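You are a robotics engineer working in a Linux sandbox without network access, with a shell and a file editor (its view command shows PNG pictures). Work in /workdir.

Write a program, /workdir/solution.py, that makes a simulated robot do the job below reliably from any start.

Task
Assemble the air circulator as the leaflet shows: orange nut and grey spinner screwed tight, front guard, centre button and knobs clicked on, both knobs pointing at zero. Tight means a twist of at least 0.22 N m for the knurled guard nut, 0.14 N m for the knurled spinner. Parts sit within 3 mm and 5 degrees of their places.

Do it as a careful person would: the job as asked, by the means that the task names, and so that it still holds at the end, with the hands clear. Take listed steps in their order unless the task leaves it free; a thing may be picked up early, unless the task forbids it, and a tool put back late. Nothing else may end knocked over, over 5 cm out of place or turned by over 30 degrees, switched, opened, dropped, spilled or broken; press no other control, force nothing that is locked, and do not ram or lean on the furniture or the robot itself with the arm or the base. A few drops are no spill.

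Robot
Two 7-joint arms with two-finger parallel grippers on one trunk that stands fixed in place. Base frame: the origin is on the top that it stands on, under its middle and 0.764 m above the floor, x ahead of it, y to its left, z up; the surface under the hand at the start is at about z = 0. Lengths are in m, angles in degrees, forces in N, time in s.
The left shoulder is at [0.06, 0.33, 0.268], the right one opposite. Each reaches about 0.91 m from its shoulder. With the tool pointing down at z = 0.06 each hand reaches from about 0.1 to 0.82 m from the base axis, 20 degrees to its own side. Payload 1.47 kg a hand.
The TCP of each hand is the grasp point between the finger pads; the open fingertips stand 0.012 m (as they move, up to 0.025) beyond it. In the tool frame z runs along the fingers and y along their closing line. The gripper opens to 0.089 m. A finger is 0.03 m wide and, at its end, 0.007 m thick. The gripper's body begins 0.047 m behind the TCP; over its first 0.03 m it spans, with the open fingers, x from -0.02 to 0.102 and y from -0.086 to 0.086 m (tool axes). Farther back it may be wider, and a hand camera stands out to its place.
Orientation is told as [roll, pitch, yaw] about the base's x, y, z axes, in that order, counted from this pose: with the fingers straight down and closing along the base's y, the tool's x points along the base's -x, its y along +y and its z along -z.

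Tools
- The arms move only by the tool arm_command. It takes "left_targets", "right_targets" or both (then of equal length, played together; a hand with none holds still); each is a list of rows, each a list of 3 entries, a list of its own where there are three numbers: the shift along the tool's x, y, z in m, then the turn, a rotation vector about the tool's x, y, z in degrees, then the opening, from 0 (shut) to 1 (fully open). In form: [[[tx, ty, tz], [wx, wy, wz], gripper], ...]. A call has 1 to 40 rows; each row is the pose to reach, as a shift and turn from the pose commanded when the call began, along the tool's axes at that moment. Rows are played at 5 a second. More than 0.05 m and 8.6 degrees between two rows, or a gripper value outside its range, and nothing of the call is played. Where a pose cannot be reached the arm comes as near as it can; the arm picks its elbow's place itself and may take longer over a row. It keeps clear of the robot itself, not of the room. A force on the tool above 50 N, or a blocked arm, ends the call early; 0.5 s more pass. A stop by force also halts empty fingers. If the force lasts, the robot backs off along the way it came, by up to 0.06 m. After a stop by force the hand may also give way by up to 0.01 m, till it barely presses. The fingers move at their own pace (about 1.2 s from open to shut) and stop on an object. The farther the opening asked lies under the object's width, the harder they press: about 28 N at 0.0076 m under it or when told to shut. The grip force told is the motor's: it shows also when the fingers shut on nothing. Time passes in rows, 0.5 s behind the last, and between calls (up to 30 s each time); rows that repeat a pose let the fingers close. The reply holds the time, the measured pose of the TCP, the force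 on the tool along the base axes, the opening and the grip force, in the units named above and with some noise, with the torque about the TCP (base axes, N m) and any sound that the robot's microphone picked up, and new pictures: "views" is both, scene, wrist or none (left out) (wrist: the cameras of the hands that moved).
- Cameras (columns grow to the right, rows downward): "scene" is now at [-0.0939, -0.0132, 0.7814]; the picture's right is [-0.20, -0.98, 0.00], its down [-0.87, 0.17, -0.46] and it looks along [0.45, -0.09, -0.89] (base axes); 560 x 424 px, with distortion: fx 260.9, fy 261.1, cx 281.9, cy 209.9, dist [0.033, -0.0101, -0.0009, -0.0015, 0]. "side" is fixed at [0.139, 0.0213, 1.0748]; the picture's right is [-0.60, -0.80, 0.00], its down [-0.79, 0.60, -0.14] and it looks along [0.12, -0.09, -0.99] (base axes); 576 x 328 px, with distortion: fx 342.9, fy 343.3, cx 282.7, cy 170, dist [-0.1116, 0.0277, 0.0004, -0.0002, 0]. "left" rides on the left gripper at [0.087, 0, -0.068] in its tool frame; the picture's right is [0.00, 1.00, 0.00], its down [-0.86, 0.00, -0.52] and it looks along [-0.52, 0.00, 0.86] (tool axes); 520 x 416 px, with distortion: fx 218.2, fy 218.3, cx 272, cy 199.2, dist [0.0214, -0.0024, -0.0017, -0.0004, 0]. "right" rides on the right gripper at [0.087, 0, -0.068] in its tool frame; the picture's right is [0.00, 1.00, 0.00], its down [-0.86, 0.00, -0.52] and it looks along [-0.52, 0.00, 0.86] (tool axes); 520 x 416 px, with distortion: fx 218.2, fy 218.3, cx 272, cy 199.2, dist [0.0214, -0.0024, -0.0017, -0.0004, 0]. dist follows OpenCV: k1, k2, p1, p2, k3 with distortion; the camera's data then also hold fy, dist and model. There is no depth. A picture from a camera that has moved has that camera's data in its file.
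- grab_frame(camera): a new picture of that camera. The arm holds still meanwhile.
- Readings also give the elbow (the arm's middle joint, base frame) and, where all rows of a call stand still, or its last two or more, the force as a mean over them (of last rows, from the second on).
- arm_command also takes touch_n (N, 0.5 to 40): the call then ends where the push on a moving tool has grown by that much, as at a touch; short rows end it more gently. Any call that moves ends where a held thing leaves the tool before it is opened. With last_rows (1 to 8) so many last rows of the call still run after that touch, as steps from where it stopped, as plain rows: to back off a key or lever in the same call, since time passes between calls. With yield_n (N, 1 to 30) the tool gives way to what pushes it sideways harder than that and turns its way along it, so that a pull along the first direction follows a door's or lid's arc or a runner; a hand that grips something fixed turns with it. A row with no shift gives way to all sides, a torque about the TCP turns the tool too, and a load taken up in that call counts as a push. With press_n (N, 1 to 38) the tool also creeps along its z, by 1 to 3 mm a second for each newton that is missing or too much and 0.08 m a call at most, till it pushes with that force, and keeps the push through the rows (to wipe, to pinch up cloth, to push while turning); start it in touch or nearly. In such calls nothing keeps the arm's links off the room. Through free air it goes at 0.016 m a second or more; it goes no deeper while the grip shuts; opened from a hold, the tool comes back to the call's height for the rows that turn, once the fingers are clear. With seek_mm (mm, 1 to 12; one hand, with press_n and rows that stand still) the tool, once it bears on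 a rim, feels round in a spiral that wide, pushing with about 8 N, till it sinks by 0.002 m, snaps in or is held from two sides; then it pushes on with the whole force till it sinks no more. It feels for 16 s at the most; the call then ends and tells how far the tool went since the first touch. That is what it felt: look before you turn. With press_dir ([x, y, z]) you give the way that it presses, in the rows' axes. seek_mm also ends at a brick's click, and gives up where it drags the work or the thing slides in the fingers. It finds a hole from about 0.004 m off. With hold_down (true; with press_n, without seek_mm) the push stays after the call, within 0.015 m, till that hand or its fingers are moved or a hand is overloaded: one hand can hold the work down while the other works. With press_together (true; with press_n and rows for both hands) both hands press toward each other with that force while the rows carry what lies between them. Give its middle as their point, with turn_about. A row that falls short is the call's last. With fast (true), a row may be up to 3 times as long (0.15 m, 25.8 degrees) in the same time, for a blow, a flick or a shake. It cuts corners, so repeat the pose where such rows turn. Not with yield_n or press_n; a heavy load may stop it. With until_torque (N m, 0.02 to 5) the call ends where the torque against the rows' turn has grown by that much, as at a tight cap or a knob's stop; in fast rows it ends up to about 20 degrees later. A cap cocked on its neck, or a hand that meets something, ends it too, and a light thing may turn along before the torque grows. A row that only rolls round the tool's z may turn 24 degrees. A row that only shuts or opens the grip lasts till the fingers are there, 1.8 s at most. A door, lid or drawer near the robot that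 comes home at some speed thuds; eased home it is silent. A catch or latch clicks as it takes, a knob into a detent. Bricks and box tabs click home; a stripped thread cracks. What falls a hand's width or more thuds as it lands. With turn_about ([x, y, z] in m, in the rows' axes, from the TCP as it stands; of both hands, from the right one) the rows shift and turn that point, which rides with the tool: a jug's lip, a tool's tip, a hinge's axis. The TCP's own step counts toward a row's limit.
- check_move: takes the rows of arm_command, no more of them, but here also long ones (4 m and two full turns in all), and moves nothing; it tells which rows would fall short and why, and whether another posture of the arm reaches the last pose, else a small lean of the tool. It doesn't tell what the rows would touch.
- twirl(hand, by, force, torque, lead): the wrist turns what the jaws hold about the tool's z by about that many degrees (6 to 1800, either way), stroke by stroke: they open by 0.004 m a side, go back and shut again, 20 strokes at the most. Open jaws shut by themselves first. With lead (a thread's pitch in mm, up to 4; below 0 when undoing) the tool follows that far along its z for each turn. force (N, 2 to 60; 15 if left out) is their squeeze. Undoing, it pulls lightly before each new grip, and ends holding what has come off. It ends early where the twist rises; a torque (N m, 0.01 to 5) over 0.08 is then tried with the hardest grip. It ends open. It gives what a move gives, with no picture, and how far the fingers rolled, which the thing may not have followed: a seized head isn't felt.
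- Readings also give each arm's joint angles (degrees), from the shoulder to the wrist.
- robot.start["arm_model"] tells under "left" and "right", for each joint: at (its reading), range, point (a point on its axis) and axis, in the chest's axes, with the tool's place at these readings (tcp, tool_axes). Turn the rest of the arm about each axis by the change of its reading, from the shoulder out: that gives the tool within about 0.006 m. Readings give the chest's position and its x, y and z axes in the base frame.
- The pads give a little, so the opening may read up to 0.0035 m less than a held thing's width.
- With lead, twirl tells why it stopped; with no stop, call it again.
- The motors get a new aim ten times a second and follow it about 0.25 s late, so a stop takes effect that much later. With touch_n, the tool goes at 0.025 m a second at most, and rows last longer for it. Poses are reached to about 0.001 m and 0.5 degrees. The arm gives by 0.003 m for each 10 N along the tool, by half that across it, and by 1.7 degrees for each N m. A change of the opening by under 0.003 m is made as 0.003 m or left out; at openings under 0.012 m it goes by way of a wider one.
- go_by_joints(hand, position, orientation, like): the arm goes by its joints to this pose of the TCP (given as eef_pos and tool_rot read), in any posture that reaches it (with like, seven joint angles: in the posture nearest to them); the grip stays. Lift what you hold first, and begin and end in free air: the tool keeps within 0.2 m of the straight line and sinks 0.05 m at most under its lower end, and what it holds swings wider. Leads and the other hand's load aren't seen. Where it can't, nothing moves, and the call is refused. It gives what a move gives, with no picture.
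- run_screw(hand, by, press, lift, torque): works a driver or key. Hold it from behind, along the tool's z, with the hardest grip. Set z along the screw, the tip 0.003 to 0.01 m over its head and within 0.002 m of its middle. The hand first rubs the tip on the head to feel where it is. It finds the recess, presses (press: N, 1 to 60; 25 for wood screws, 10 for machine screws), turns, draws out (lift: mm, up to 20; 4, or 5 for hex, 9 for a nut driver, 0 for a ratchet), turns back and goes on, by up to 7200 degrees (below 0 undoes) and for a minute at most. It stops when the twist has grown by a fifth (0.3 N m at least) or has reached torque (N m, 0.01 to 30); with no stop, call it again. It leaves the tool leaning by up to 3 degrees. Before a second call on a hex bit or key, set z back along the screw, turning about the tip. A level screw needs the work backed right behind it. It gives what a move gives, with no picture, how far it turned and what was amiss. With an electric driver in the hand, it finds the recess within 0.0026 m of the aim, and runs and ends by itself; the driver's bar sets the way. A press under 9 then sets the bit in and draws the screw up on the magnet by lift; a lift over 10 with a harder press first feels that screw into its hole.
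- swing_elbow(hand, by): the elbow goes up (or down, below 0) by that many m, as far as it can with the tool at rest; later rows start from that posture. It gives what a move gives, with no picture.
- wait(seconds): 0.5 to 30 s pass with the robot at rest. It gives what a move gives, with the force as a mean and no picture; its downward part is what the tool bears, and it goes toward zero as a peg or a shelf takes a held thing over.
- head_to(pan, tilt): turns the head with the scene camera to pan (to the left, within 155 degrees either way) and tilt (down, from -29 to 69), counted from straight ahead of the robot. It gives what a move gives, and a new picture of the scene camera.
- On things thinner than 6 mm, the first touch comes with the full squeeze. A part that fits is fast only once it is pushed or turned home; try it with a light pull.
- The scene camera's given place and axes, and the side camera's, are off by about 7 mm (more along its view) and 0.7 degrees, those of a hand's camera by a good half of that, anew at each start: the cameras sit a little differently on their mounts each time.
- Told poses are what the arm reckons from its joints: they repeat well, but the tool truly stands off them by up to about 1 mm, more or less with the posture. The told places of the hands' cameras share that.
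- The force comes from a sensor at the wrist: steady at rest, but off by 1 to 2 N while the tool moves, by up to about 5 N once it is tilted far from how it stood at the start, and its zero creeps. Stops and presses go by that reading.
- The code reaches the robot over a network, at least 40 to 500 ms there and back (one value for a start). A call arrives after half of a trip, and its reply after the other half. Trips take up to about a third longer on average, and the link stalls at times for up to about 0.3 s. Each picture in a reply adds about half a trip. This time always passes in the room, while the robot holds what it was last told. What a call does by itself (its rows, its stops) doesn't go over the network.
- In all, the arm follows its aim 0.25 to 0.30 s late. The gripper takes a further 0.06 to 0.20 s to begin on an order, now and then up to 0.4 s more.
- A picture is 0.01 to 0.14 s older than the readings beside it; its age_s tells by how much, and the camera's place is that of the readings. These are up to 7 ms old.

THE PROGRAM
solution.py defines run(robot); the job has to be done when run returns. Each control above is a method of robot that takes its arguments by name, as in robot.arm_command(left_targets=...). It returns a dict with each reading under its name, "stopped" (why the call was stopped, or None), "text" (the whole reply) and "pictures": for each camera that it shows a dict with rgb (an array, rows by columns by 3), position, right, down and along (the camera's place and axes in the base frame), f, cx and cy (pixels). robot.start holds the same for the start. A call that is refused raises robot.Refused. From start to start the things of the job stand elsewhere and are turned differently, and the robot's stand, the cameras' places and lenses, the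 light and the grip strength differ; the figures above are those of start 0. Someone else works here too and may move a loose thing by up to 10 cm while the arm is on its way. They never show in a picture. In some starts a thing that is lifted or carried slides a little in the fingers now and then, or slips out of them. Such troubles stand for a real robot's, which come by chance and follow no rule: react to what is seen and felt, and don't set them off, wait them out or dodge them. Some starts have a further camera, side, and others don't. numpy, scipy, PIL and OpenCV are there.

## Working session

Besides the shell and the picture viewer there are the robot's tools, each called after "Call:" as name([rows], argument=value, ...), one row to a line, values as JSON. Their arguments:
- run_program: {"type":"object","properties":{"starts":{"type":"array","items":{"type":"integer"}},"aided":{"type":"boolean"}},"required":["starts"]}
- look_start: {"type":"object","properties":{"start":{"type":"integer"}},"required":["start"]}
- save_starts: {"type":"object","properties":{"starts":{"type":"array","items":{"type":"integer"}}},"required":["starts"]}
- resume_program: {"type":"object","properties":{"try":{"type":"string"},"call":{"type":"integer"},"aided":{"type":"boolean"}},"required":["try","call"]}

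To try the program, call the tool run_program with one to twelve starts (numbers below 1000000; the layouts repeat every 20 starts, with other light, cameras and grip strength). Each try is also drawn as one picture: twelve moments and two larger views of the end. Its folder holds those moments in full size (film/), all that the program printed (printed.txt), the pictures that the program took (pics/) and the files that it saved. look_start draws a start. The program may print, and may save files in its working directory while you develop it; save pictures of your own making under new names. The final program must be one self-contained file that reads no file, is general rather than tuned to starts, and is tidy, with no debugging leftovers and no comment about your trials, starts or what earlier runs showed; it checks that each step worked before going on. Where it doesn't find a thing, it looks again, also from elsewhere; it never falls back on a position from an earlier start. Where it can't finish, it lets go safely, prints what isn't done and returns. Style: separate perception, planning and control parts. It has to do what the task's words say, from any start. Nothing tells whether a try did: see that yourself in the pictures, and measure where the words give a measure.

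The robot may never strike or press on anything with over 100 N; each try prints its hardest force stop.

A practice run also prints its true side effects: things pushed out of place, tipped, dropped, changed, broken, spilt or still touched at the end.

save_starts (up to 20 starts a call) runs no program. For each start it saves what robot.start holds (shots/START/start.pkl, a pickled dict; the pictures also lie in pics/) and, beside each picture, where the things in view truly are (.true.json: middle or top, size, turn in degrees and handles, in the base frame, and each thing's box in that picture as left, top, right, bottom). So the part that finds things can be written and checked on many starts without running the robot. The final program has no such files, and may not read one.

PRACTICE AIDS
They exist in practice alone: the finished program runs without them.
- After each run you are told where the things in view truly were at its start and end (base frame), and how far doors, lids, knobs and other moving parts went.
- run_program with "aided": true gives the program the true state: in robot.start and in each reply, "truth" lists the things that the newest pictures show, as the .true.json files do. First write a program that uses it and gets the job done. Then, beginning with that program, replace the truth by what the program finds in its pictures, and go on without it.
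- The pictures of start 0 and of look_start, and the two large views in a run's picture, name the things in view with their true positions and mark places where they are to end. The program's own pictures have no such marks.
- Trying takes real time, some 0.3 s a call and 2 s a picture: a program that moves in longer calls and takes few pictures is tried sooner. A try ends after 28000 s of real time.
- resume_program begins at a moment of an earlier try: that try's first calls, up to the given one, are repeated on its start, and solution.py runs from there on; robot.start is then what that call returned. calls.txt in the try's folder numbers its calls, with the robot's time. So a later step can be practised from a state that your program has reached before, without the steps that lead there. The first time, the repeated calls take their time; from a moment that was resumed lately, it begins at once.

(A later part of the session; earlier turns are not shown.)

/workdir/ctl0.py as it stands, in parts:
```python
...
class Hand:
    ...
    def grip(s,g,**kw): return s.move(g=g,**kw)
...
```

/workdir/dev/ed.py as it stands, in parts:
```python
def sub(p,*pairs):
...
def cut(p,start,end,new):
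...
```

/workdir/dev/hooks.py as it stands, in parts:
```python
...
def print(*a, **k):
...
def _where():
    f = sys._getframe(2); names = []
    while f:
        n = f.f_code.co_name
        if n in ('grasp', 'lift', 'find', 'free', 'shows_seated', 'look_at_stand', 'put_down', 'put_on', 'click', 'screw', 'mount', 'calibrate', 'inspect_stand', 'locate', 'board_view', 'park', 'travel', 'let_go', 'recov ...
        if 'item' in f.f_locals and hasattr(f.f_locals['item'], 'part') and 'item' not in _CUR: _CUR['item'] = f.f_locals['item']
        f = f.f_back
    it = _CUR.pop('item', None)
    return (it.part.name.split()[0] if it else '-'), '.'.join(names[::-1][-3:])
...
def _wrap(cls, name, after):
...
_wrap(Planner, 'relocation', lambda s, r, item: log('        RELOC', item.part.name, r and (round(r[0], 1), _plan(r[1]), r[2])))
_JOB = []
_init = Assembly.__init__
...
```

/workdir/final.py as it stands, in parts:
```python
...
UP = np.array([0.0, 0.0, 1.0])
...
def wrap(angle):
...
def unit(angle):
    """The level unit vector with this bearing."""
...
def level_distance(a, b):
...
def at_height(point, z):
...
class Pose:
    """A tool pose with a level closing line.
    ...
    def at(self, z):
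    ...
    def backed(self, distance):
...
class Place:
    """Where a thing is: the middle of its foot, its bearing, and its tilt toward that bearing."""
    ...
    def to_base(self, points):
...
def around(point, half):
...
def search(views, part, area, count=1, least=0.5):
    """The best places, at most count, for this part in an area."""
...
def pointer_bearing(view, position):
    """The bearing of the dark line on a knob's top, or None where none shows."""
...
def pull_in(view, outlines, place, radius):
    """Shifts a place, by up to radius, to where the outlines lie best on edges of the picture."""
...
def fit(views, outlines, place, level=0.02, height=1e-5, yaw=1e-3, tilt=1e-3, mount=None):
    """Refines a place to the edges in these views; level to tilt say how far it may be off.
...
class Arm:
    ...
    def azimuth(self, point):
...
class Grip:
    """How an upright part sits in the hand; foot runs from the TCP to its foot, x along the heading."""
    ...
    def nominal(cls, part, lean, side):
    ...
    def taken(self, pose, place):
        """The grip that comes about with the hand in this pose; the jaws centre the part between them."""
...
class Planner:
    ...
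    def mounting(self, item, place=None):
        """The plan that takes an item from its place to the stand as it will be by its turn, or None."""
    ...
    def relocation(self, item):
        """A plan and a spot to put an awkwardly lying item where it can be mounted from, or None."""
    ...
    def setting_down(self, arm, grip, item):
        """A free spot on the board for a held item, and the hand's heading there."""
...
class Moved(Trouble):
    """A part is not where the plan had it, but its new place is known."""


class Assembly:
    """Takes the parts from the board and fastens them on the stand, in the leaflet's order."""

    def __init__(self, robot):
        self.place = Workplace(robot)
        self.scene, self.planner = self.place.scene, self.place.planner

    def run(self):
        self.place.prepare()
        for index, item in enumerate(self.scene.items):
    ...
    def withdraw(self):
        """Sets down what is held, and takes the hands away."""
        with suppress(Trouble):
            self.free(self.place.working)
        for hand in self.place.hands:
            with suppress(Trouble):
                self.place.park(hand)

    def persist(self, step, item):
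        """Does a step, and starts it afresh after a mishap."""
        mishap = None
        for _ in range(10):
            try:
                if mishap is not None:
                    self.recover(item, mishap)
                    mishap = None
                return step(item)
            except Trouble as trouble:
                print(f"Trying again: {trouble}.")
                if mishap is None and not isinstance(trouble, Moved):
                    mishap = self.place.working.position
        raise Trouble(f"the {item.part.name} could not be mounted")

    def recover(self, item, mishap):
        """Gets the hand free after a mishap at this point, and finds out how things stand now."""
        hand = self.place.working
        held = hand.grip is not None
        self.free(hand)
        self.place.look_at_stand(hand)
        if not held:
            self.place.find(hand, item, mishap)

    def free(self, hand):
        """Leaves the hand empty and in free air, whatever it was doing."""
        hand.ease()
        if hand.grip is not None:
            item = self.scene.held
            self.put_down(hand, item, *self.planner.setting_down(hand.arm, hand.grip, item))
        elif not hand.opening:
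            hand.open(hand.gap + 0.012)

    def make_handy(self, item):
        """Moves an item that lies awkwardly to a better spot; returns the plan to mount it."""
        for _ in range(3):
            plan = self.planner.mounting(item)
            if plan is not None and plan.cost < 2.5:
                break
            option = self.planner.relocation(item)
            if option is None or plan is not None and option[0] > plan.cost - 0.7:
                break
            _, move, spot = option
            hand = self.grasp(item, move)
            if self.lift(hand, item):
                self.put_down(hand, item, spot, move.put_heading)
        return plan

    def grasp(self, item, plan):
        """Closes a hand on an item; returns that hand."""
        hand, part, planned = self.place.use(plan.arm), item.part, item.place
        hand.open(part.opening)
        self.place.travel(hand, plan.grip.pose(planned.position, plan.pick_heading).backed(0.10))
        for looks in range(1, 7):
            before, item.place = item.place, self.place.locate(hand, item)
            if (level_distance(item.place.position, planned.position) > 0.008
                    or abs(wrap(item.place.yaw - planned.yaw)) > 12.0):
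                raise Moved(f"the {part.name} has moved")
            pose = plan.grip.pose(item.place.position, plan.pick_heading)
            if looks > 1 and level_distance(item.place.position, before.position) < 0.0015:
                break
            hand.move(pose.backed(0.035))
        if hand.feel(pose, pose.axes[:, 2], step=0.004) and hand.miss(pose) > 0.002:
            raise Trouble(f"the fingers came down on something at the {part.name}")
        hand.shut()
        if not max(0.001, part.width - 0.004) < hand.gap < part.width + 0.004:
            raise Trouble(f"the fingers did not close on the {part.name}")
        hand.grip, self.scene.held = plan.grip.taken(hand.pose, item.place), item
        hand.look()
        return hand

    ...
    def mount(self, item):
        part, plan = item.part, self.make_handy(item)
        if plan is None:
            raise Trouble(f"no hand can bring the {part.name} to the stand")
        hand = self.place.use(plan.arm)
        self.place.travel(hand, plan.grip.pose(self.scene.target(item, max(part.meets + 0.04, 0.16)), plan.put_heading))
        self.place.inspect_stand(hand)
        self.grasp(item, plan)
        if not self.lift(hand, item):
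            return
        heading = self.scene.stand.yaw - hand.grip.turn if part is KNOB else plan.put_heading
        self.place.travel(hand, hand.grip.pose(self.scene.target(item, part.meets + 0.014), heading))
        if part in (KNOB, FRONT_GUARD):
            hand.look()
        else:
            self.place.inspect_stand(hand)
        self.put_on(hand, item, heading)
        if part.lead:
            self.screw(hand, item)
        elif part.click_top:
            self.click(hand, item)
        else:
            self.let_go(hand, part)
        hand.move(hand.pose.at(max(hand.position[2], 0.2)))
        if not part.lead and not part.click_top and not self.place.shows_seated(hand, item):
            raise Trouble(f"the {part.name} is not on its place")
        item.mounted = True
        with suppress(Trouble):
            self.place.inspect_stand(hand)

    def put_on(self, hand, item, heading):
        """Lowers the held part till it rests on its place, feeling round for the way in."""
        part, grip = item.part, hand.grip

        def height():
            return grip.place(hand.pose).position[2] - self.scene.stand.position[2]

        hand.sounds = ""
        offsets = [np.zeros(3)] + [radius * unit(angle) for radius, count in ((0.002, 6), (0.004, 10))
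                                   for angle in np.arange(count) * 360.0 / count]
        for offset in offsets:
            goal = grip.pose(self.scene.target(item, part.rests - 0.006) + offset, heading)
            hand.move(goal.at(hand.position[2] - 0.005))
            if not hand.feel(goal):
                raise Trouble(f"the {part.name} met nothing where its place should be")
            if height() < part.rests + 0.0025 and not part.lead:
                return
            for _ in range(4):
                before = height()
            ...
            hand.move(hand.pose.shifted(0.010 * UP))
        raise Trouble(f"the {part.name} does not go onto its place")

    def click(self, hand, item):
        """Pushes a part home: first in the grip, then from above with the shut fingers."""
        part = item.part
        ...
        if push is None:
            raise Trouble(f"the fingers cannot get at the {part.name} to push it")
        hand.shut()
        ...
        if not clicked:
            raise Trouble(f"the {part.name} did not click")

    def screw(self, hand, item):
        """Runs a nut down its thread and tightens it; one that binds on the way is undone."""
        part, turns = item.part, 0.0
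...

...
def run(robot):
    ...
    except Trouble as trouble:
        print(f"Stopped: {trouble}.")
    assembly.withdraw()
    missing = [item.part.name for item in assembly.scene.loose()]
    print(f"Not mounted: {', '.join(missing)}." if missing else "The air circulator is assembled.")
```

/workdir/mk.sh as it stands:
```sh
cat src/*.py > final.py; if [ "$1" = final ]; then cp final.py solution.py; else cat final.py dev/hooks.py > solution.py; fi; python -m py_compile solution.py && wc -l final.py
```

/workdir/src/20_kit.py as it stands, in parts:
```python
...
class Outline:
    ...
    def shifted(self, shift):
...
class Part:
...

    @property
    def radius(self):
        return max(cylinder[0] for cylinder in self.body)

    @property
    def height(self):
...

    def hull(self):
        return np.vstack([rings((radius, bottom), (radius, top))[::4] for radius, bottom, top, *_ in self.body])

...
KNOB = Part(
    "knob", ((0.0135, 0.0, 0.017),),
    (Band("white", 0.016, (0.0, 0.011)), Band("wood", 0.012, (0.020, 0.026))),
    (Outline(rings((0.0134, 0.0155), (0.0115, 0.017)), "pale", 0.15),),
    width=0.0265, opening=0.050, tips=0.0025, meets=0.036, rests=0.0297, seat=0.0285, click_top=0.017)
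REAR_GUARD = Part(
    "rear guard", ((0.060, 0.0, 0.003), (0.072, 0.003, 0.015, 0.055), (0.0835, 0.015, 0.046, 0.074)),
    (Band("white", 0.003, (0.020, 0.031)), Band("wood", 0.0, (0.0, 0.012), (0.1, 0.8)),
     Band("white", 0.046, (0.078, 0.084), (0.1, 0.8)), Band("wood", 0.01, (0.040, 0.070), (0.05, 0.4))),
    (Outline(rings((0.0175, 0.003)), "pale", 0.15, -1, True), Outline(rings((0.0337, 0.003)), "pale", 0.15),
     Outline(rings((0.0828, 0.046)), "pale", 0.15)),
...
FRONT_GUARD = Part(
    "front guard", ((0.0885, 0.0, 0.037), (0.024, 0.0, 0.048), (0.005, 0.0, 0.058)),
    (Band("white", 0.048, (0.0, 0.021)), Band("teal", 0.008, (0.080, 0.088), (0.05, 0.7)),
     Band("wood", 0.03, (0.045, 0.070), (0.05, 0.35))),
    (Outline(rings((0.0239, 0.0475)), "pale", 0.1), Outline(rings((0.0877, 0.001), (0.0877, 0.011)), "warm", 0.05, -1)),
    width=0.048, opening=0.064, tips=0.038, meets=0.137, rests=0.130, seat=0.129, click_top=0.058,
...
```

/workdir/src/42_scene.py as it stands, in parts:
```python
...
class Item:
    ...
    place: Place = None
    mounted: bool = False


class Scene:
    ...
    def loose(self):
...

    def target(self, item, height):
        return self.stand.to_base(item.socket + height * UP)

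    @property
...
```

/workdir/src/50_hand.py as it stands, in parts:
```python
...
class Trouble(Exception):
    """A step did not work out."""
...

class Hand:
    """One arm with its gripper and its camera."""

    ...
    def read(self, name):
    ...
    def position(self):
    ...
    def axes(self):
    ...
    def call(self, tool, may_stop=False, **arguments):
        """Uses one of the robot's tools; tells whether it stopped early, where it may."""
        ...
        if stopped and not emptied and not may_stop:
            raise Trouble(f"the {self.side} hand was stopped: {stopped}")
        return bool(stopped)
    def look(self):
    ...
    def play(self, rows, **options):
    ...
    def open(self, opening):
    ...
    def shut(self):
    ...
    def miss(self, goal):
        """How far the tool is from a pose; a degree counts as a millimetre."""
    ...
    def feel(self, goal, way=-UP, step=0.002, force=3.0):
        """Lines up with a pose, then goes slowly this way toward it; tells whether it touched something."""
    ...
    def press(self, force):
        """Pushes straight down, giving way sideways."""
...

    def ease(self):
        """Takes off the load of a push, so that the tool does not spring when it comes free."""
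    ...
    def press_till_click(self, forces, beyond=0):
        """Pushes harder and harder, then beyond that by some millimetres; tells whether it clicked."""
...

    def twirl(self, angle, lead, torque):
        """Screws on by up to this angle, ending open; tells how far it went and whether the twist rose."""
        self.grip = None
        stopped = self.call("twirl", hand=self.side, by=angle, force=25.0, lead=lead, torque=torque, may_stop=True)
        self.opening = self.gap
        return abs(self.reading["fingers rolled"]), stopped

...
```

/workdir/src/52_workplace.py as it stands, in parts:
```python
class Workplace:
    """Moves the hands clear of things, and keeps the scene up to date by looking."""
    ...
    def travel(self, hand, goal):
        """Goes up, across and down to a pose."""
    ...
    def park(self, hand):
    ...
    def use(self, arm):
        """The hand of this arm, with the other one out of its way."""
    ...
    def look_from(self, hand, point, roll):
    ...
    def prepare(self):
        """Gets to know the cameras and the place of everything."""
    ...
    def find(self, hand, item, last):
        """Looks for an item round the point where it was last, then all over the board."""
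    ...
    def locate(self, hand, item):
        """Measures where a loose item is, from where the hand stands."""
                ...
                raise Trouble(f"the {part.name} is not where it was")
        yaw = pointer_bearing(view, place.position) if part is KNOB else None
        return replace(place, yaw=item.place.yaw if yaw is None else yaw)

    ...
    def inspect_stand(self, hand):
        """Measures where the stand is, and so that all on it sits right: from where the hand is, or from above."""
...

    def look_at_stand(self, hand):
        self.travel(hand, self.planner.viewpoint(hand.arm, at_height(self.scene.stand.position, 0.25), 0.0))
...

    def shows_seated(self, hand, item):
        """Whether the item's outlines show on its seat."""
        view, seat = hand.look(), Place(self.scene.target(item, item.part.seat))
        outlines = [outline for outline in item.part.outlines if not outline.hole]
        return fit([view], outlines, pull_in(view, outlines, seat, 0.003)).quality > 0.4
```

```bash
cd /workdir && cat dev/ed.py && cat > src/60_job.py <<'E'


# ---------------------------------------------------------------------------------------------
# The job
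# ---------------------------------------------------------------------------------------------

class Moved(Trouble):
    """A part is not where the plan had it, but its new place is known."""


class Assembly:
    """Takes the parts from the board and fastens them on the stand, in the leaflet's order."""

    # Where a part is tried on its place, as distances and angles from the hand's heading.
    TRIALS = [(0.0, 0)] + [(0.002, angle) for angle in (0, 180, 60, 240, 120, 300)] + [
        (0.004, angle) for angle in (0, 180, 36, 216, 144, 324, 72, 252, 108, 288)]

    def __init__(self, robot):
        self.place = Workplace(robot)
        self.scene, self.planner = self.place.scene, self.place.planner

    def run(self):
        self.place.prepare()
        for index, item in enumerate(self.scene.items):
            if item.part is REAR_GUARD:
                for later in self.scene.items[index + 1:]:
                    self.persist(self.make_handy, later)
            self.persist(self.mount, item)

    def withdraw(self):
        """Sets down what is held, and takes the hands away."""
        with suppress(Trouble):
            self.free(self.place.working)
        for hand in self.place.hands:
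            with suppress(Trouble):
                self.place.park(hand)

    def persist(self, step, item):
        """Does a step, and starts it afresh after a mishap."""
        mishap, knocks = None, 0
        for _ in range(10):
            try:
                if mishap is not None:
                    self.recover(item, mishap)
                    mishap = None
                return item.mounted or step(item)
            except Trouble as trouble:
                print(f"Trying again: {trouble}.")
                if mishap is None and not isinstance(trouble, Moved):
                    mishap = self.place.working.position
                knocks += isinstance(trouble, Knock)
                if knocks > 1:
                    break
        raise Trouble(f"the {item.part.name} could not be mounted")

    def recover(self, item, mishap):
        """Gets the hand free after a mishap at this point, and finds out how things stand now."""
        hand = self.place.working
        held = hand.grip is not None
        self.free(hand)
        self.place.look_at_stand(hand)
        if held:
            return
        if self.scene.due(item) and item.part.lies_loose and self.place.shows_seated(hand, item):
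            item.mounted = True
        else:
            self.place.find(hand, item, mishap)

    def free(self, hand):
        """Leaves the hand empty and in free air, whatever it was doing."""
        hand.ease()
        if hand.grip is not None:
            item = self.scene.held
            self.put_down(hand, item, *self.planner.setting_down(hand.arm, hand.grip, item))
        elif not hand.opening:
            hand.open(hand.gap + 0.012)

    def make_handy(self, item):
        """Moves an item that lies awkwardly to a better spot; returns the plan to mount it."""
        for _ in range(3):
            plan = self.planner.mounting(item)
            if plan is not None and (plan.cost < 2.5 or self.scene.on_socket(item)):
                break
            option = self.planner.relocation(item)
            if option is None or plan is not None and option[0] > plan.cost - 0.7:
                break
            _, move, spot = option
            hand = self.grasp(item, move)
            if not self.lift(hand, item):
                raise Trouble(f"the {item.part.name} is stuck")
            self.put_down(hand, item, spot, move.put_heading)
        return plan

    def grasp(self, item, plan):
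        """Brings a hand to an item and closes it on it; returns that hand."""
        hand, part, planned = self.place.use(plan.arm), item.part, item.place
        hand.open(part.opening)
        self.place.travel(hand, plan.grip.pose(planned.position, plan.pick_heading).backed(0.10))
        for looks in range(1, 7):
            before, item.place = item.place, self.place.locate(hand, item)
            if (level_distance(item.place.position, planned.position) > 0.008
                    or abs(wrap(item.place.yaw - planned.yaw)) > 12.0):
                raise Moved(f"the {part.name} has moved")
            if looks > 1 and level_distance(item.place.position, before.position) < 0.0015:
                break
            hand.move(plan.grip.pose(item.place.position, plan.pick_heading).backed(0.035))
        self.close_on(hand, item, plan.grip, plan.pick_heading)
        return hand

    def close_on(self, hand, item, grip, heading):
        part, pose = item.part, grip.pose(item.place.position, heading)
        hand.move(pose.backed(0.035))
        if hand.feel(pose, pose.axes[:, 2], step=0.004) and hand.miss(pose) > 0.002:
            raise Trouble(f"the fingers came down on something at the {part.name}")
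        hand.shut()
        if not max(0.001, part.width - 0.004) < hand.gap < part.width + 0.004:
            raise Trouble(f"the fingers did not close on the {part.name}")
        hand.grip, self.scene.held = grip.taken(hand.pose, item.place), item

    def lift(self, hand, item):
        """Takes the grasped item up, unless a light pull shows that it is fast on the stand."""
        part, start, rise = item.part, hand.pose, 0.012
        if self.scene.on_socket(item):
            if hand.feel(start.shifted(0.006 * UP), UP):
                hand.move(start, within=0.001)
                return False
            rise += part.meets - part.rests
        hand.move(start.shifted(rise * UP))
        hand.move(hand.pose.backed(0.06))
        return True

    def let_go(self, hand, part):
        hand.ease()
        hand.open(part.width + 0.016)
        hand.move(hand.pose.shifted(0.04 * UP), step=0.015)

    def put_down(self, hand, item, spot, heading):
        pose = hand.grip.pose(spot, heading)
        self.place.travel(hand, pose.shifted(0.015 * UP))
        hand.feel(pose.shifted(-0.005 * UP))
        place = hand.grip.place(hand.pose)
        item.place = replace(place, position=at_height(place.position, spot[2]))
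        self.let_go(hand, item.part)

    def mount(self, item):
        part, plan = item.part, self.make_handy(item)
        if plan is None:
            raise Trouble(f"no hand can bring the {part.name} to the stand")
        hand = self.place.use(plan.arm)
        self.place.travel(hand, plan.grip.pose(self.scene.target(item, max(part.meets + 0.04, 0.16)), plan.put_heading))
        self.place.inspect_stand(hand)
        self.grasp(item, plan)
        fast = not self.lift(hand, item)
        if not fast:
            heading = self.scene.stand.yaw - hand.grip.turn if part is KNOB else plan.put_heading
            self.place.travel(hand, hand.grip.pose(self.scene.target(item, part.meets + 0.014), heading))
            if part not in (KNOB, FRONT_GUARD):
                self.place.inspect_stand(hand)
            self.put_on(hand, item, heading)
        if part.lead:
            self.screw(hand, item)
        elif part.click_top and not fast:
            self.click(hand, item, plan.grip)
        else:
            self.let_go(hand, part)
        hand.move(hand.pose.at(max(hand.position[2], 0.2)))
        if part.lies_loose and not self.place.shows_seated(hand, item):
            raise Trouble(f"the {part.name} is not on its place")
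        item.mounted = True
        with suppress(Trouble):
            self.place.inspect_stand(hand)

    def put_on(self, hand, item, heading):
        """Lowers the held part till it rests on its place, feeling round for the way in.

        It may have slid in the fingers, so a first touch beside the way in tells the height to get below.
        """
        part = item.part
        deepest = hand.grip.pose(self.scene.target(item, part.rests - 0.009), heading)

        def touch(distance, angle):
            goal = deepest.shifted(distance * unit(heading + angle))
            hand.move(goal.at(hand.position[2] - 0.005))
            if not hand.feel(goal):
                raise Trouble(f"the {part.name} met nothing where its place should be")
            return hand.position[2]

        hand.sounds, item.turns = "", 0.0
        rim = touch(0.0055, 90.0)
        for trial in self.TRIALS:
            hand.move(hand.pose.at(max(hand.position[2], rim) + 0.010))
            rim = max(rim, touch(*trial))
            hand.settle(3.0 if part.rim_grip else 7.0)
            if hand.position[2] < min(rim - 0.004, deepest.position[2] + 0.02):
                return
            hand.ease()
        raise Trouble(f"the {part.name} does not go onto its place")

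    def click(self, hand, item, grip):
        """Pushes a part home: first in the grip, then from above with the shut fingers."""
        part = item.part
        clicked = hand.press_till_click(np.arange(10.0, part.grip_push + 1.0, 7.0))
        self.let_go(hand, part)
        if clicked:
            return
        if part is KNOB:
            self.aim(hand, item, grip)
        push = self.planner.push(hand.arm, item, hand.pose.heading)
        if push is None:
            raise Trouble(f"the fingers cannot get at the {part.name} to push it")
        hand.shut()
        self.place.travel(hand, push.shifted(0.010 * UP))
        hand.feel(push.shifted(-0.005 * UP))
        clicked = hand.press_till_click((17.0, 24.0, 31.0, 38.0), beyond=3)
        hand.move(hand.pose.shifted(0.03 * UP))
        if not clicked:
            raise Trouble(f"the {part.name} did not click")

    def aim(self, hand, item, grip):
        """Turns a knob that sits loose on its pin to zero; once it has clicked, it turns no more."""
        for _ in range(6):
            pose = hand.pose
            hand.move(pose.shifted(0.03 * UP))
            self.place.inspect_stand(hand)
            item.place = Place(self.scene.target(item, KNOB.rests))
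            item.place = self.place.locate(hand, item)
            error = wrap(self.scene.stand.yaw - item.place.yaw)
            if not self.scene.on_socket(item) or abs(error) > 25.0:
                break
            if abs(error) < 2.2:
                return
            self.place.travel(hand, pose)
            self.close_on(hand, item, grip, pose.heading)
            hand.move(hand.grip.pose(hand.grip.place(hand.pose).position, hand.pose.heading + error), within=0.0007)
            self.let_go(hand, KNOB)
        raise Trouble("the knob does not sit on its pin pointing at zero")

    def screw(self, hand, item):
        """Runs a nut down its thread and tightens it; one that binds on the way is undone."""
        part, twist = item.part, 0.0
        needed = 1000.0 * (part.rests - part.seat) / part.lead
        level = Grip.nominal(part, 0.0, 0.0).pose(self.scene.target(item, part.seat + 0.0025), 0.0).position[2]
        hand.ease()
        hand.open(part.width + 0.012)
        for _ in range(int(needed) + 7):
            hand.move(Pose(at_height(hand.position, level), hand.pose.heading), within=0.001)
            turns, stiff = hand.twirl(1.0, part.lead, 0.07)
            item.turns += turns
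            twist = max(twist, self.tighten(hand, item) if stiff else 0.0)
            if twist > part.twist:
                break
        if item.turns < needed - 2.5:
            hand.twirl(-item.turns - 2.0, -part.lead, part.twist)
            hand.open(part.width + 0.016)
            raise Trouble(f"the {part.name} binds on its thread")
        hand.move(hand.pose.shifted(0.04 * UP), step=0.015)
        if twist < 0.8 * part.twist:
            raise Trouble(f"the {part.name} does not get tight")

    def tighten(self, hand, item):
        """Turns a nut on in small steps, with a push that keeps the stand still; returns the greatest twist."""
        part, twist = item.part, 0.0
        hand.move(Pose(hand.position, hand.arm.azimuth(hand.position) + 30.0))
        zero = hand.twist()
        hand.shut()
        hand.press(6.0)
        for _ in range(40):
            hand.play([(np.zeros(3), np.array([0.0, 0.0, 2.0]))] * 2)
            item.turns += 2.0 / 360.0
            twist = max(twist, hand.twist() - zero)
            if twist > part.twist:
                break
        hand.ease()
        hand.open(part.width + 0.016)
        return twist


def run(robot):
    assembly = Assembly(robot)
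    try:
        assembly.run()
    except Trouble as trouble:
        print(f"Stopped: {trouble}.")
    assembly.withdraw()
    missing = [item.part.name for item in assembly.scene.loose()]
    print(f"Not mounted: {', '.join(missing)}." if missing else "The air circulator is assembled.")
E
python - <<'E'
exec(open('dev/ed.py').read())
sub('src/20_kit.py',
 ("rests=0.0297, seat=0.0285, click_top=0.017)","rests=0.0297, seat=0.0285, click_top=0.017,\n    grip_push=0.0)"),
 ("""    def hull(self):""","""    @property
    def lies_loose(self):
        return not self.lead and not self.click_top

    def hull(self):"""))
sub('src/42_scene.py',
 ("    mounted: bool = False\n","    turns: float = 0.0    # how far it is screwed on\n    mounted: bool = False\n"),
 ("""    def target(self, item, height):
        return self.stand.to_base(item.socket + height * UP)
""","""    def due(self, item):
        return item is self.loose()[0]

    def target(self, item, height):
        return self.stand.to_base(item.socket + height * UP)

    def on_socket(self, item):
        return level_distance(item.place.position, self.target(item, 0.0)) < 0.005
"""))
sub('src/50_hand.py',
 ('''class Hand:
''','''class Knock(Trouble):
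    """A hand ran into something."""


class Hand:
'''),
 ('raise Trouble(f"the {self.side} hand was stopped: {stopped}")','raise Knock(f"the {self.side} hand was {stopped}")'),
 ('''    def ease(self):''','''    def settle(self, force):
        """Pushes till the tool sinks no more."""
        for _ in range(5):
            before = self.position[2]
            self.press(force)
            if before - self.position[2] < 0.0004:
                return

    def ease(self):'''),
 ('''    def twirl(self, angle, lead, torque):
        """Screws on by up to this angle, ending open; tells how far it went and whether the twist rose."""
        self.grip = None
        stopped = self.call("twirl", hand=self.side, by=angle, force=25.0, lead=lead, torque=torque, may_stop=True)
        self.opening = self.gap
        return abs(self.reading["fingers rolled"]), stopped''',
  '''    def twirl(self, turns, lead, torque):
        """Screws on by up to so many turns; tells how many it made and whether the twist rose."""
        stopped = self.call("twirl", hand=self.side, by=360.0 * max(turns, -5.0), force=25.0, lead=lead,
                            torque=torque, may_stop=True)
        self.opening = self.gap
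        return self.reading["fingers rolled"] / 360.0, stopped'''))
sub('src/52_workplace.py',
 ('''        yaw = pointer_bearing(view, place.position) if part is KNOB else None
        return replace(place, yaw=item.place.yaw if yaw is None else yaw)''',
  '''        yaw = pointer_bearing(view, place.position) if part is KNOB else item.place.yaw
        if yaw is None:
            raise Trouble("the knob's pointer does not show")
        return replace(place, yaw=yaw)'''),
 ('''        """Whether the item's outlines show on its seat."""
        view, seat = hand.look(), Place(self.scene.target(item, item.part.seat))
        outlines = [outline for outline in item.part.outlines if not outline.hole]
        return fit([view], outlines, pull_in(view, outlines, seat, 0.003)).quality > 0.4''',
  '''        """Whether the item's colours or its outlines show on its seat."""
        view, seat = hand.look(), Place(self.scene.target(item, item.part.seat))
        outlines = [outline for outline in item.part.outlines if not outline.hole]
        return bool(search([view], item.part, around(seat.position, 0.004), least=0.75)
                    or fit([view], outlines, pull_in(view, outlines, seat, 0.003)).quality > 0.4)'''))
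sub('dev/hooks.py',
 ("'push_home', 'verify')","'push_home', 'verify', 'aim', 'close_on')"),
 ("_JOB = []","""_put_on = Assembly.put_on
def put_on(self, hand, item, heading):
    if item.part in (KNOB, FRONT_GUARD): hand.look()
    return _put_on(self, hand, item, heading)
Assembly.put_on = put_on
_wrap(Assembly, 'close_on', lambda s, r, hand, *a: hand.look())
_JOB = []"""))
E
sh mk.sh && python -c "import ast;ast.parse(open('solution.py').read())" && wc -l final.py
```

```text
def sub(p,*pairs):
    p='/workdir/src/'+p if '/' not in p else p
    s=open(p).read()
    for a,b in pairs:
        assert a in s,(p,a); s=s.replace(a,b)
    open(p,'w').write(s)
def cut(p,start,end,new):
    p='/workdir/src/'+p if '/' not in p else p
    s=open(p).read(); a=s.index(start); b=s.index(end,a+1) if end else len(s); open(p,'w').write(s[:a]+new+s[b:])
1559 final.py
1559 final.py
```

```bash
cd /workdir && python - <<'E'
exec(open('dev/ed.py').read())
sub('src/60_job.py',
 ('''        self.place.look_at_stand(hand)
        if held:
            return
        if self.scene.due(item) and item.part.lies_loose and self.place.shows_seated(hand, item):
            item.mounted = True
        else:
            self.place.find(hand, item, mishap)
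''','''        view = self.place.look_from(hand, at_height(self.scene.stand.position, 0.25), 0.0)
        if not held and item.part.lies_loose and self.scene.due(item):
            item.mounted = self.place.shows_seated(view, item)
        self.place.inspect_stand(hand)
        if not held and not item.mounted:
            self.place.find(hand, item, mishap)
'''),
 ('''            if not self.lift(hand, item):
                raise Trouble(f"the {item.part.name} is stuck")
            self.put_down(hand, item, spot, move.put_heading)
''','''            if self.lift(hand, item):
                self.put_down(hand, item, spot, move.put_heading)
'''),
 ('''"""Takes the grasped item up, unless a light pull shows that it is fast on the stand."""''','''"""Takes the grasped item up; lets it go instead where a light pull shows that it is fast on the stand."""'''),
 ('''                hand.move(start, within=0.001)
''','''                hand.move(start, within=0.001)
                self.let_go(hand, part)
'''),
 ('''        fast = not self.lift(hand, item)
        if not fast:
''','''        if self.lift(hand, item):
'''),
 ('''            self.put_on(hand, item, heading)
        if part.lead:
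            self.screw(hand, item)
        elif part.click_top and not fast:
            self.click(hand, item, plan.grip)
        else:
            self.let_go(hand, part)
''','''            self.put_on(hand, item, heading)
            if part.click_top:
                self.click(hand, item, plan.grip)
            elif part.lies_loose:
                self.let_go(hand, part)
        if part.lead:
            self.screw(hand, item)
'''),
 ("not self.place.shows_seated(hand, item):","not self.place.shows_seated(hand.look(), item):"),
 ('''        for _ in range(6):
            pose = hand.pose
            hand.move(pose.shifted(0.03 * UP))
            self.place.inspect_stand(hand)
            item.place = Place(self.scene.target(item, KNOB.rests))
            item.place = self.place.locate(hand, item)
''','''        item.place, pose = Place(self.scene.target(item, KNOB.rests)), hand.pose
        for _ in range(6):
            hand.move(hand.pose.at(0.17))
            item.place = self.place.locate(hand, item)
            self.place.inspect_stand(hand)
'''),
 ('''            hand.open(part.width + 0.016)
            raise Trouble(f"the {part.name} binds''','''            hand.open(part.width + 0.016)
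            item.turns = 0.0
            raise Trouble(f"the {part.name} binds'''))
cut('src/52_workplace.py','    def look_at_stand','    def shows_seated','')
sub('src/52_workplace.py',("def shows_seated(self, hand, item):","def shows_seated(self, view, item):"),
 ("view, seat = hand.look(), Place(","seat = Place("))
E
sh mk.sh && python -c "import ast;ast.parse(open('solution.py').read())" && python -m pyflakes final.py 2>/dev/null | head; sed -n 1,200p src/60_job.py | sed -n 150,200p
```

```text
1553 final.py
        self.place.inspect_stand(hand)
        self.grasp(item, plan)
        if self.lift(hand, item):
            heading = self.scene.stand.yaw - hand.grip.turn if part is KNOB else plan.put_heading
            self.place.travel(hand, hand.grip.pose(self.scene.target(item, part.meets + 0.014), heading))
            if part not in (KNOB, FRONT_GUARD):
                self.place.inspect_stand(hand)
            self.put_on(hand, item, heading)
            if part.click_top:
                self.click(hand, item, plan.grip)
            elif part.lies_loose:
                self.let_go(hand, part)
        if part.lead:
            self.screw(hand, item)
        hand.move(hand.pose.at(max(hand.position[2], 0.2)))
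        if part.lies_loose and not self.place.shows_seated(hand.look(), item):
            raise Trouble(f"the {part.name} is not on its place")
        item.mounted = True
        with suppress(Trouble):
            self.place.inspect_stand(hand)

    def put_on(self, hand, item, heading):
        """Lowers the held part till it rests on its place, feeling round for the way in.

        It may have slid in the fingers, so a first touch beside the way in tells the height to get below.
        """
        part = item.part
        deepest = hand.grip.pose(self.scene.target(item, part.rests - 0.009), heading)

        def touch(distance, angle):
            goal = deepest.shifted(distance * unit(heading + angle))
            hand.move(goal.at(hand.position[2] - 0.005))
            if not hand.feel(goal):
                raise Trouble(f"the {part.name} met nothing where its place should be")
            return hand.position[2]

        hand.sounds, item.turns = "", 0.0
        rim = touch(0.0055, 90.0)
        for trial in self.TRIALS:
            hand.move(hand.pose.at(max(hand.position[2], rim) + 0.010))
            rim = max(rim, touch(*trial))
            hand.settle(3.0 if part.rim_grip else 7.0)
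            if hand.position[2] < min(rim - 0.004, deepest.position[2] + 0.02):
                return
            hand.ease()
        raise Trouble(f"the {part.name} does not go onto its place")

    def click(self, hand, item, grip):
        """Pushes a part home: first in the grip, then from above with the shut fingers."""
        part = item.part
        clicked = hand.press_till_click(np.arange(10.0, part.grip_push + 1.0, 7.0))
```

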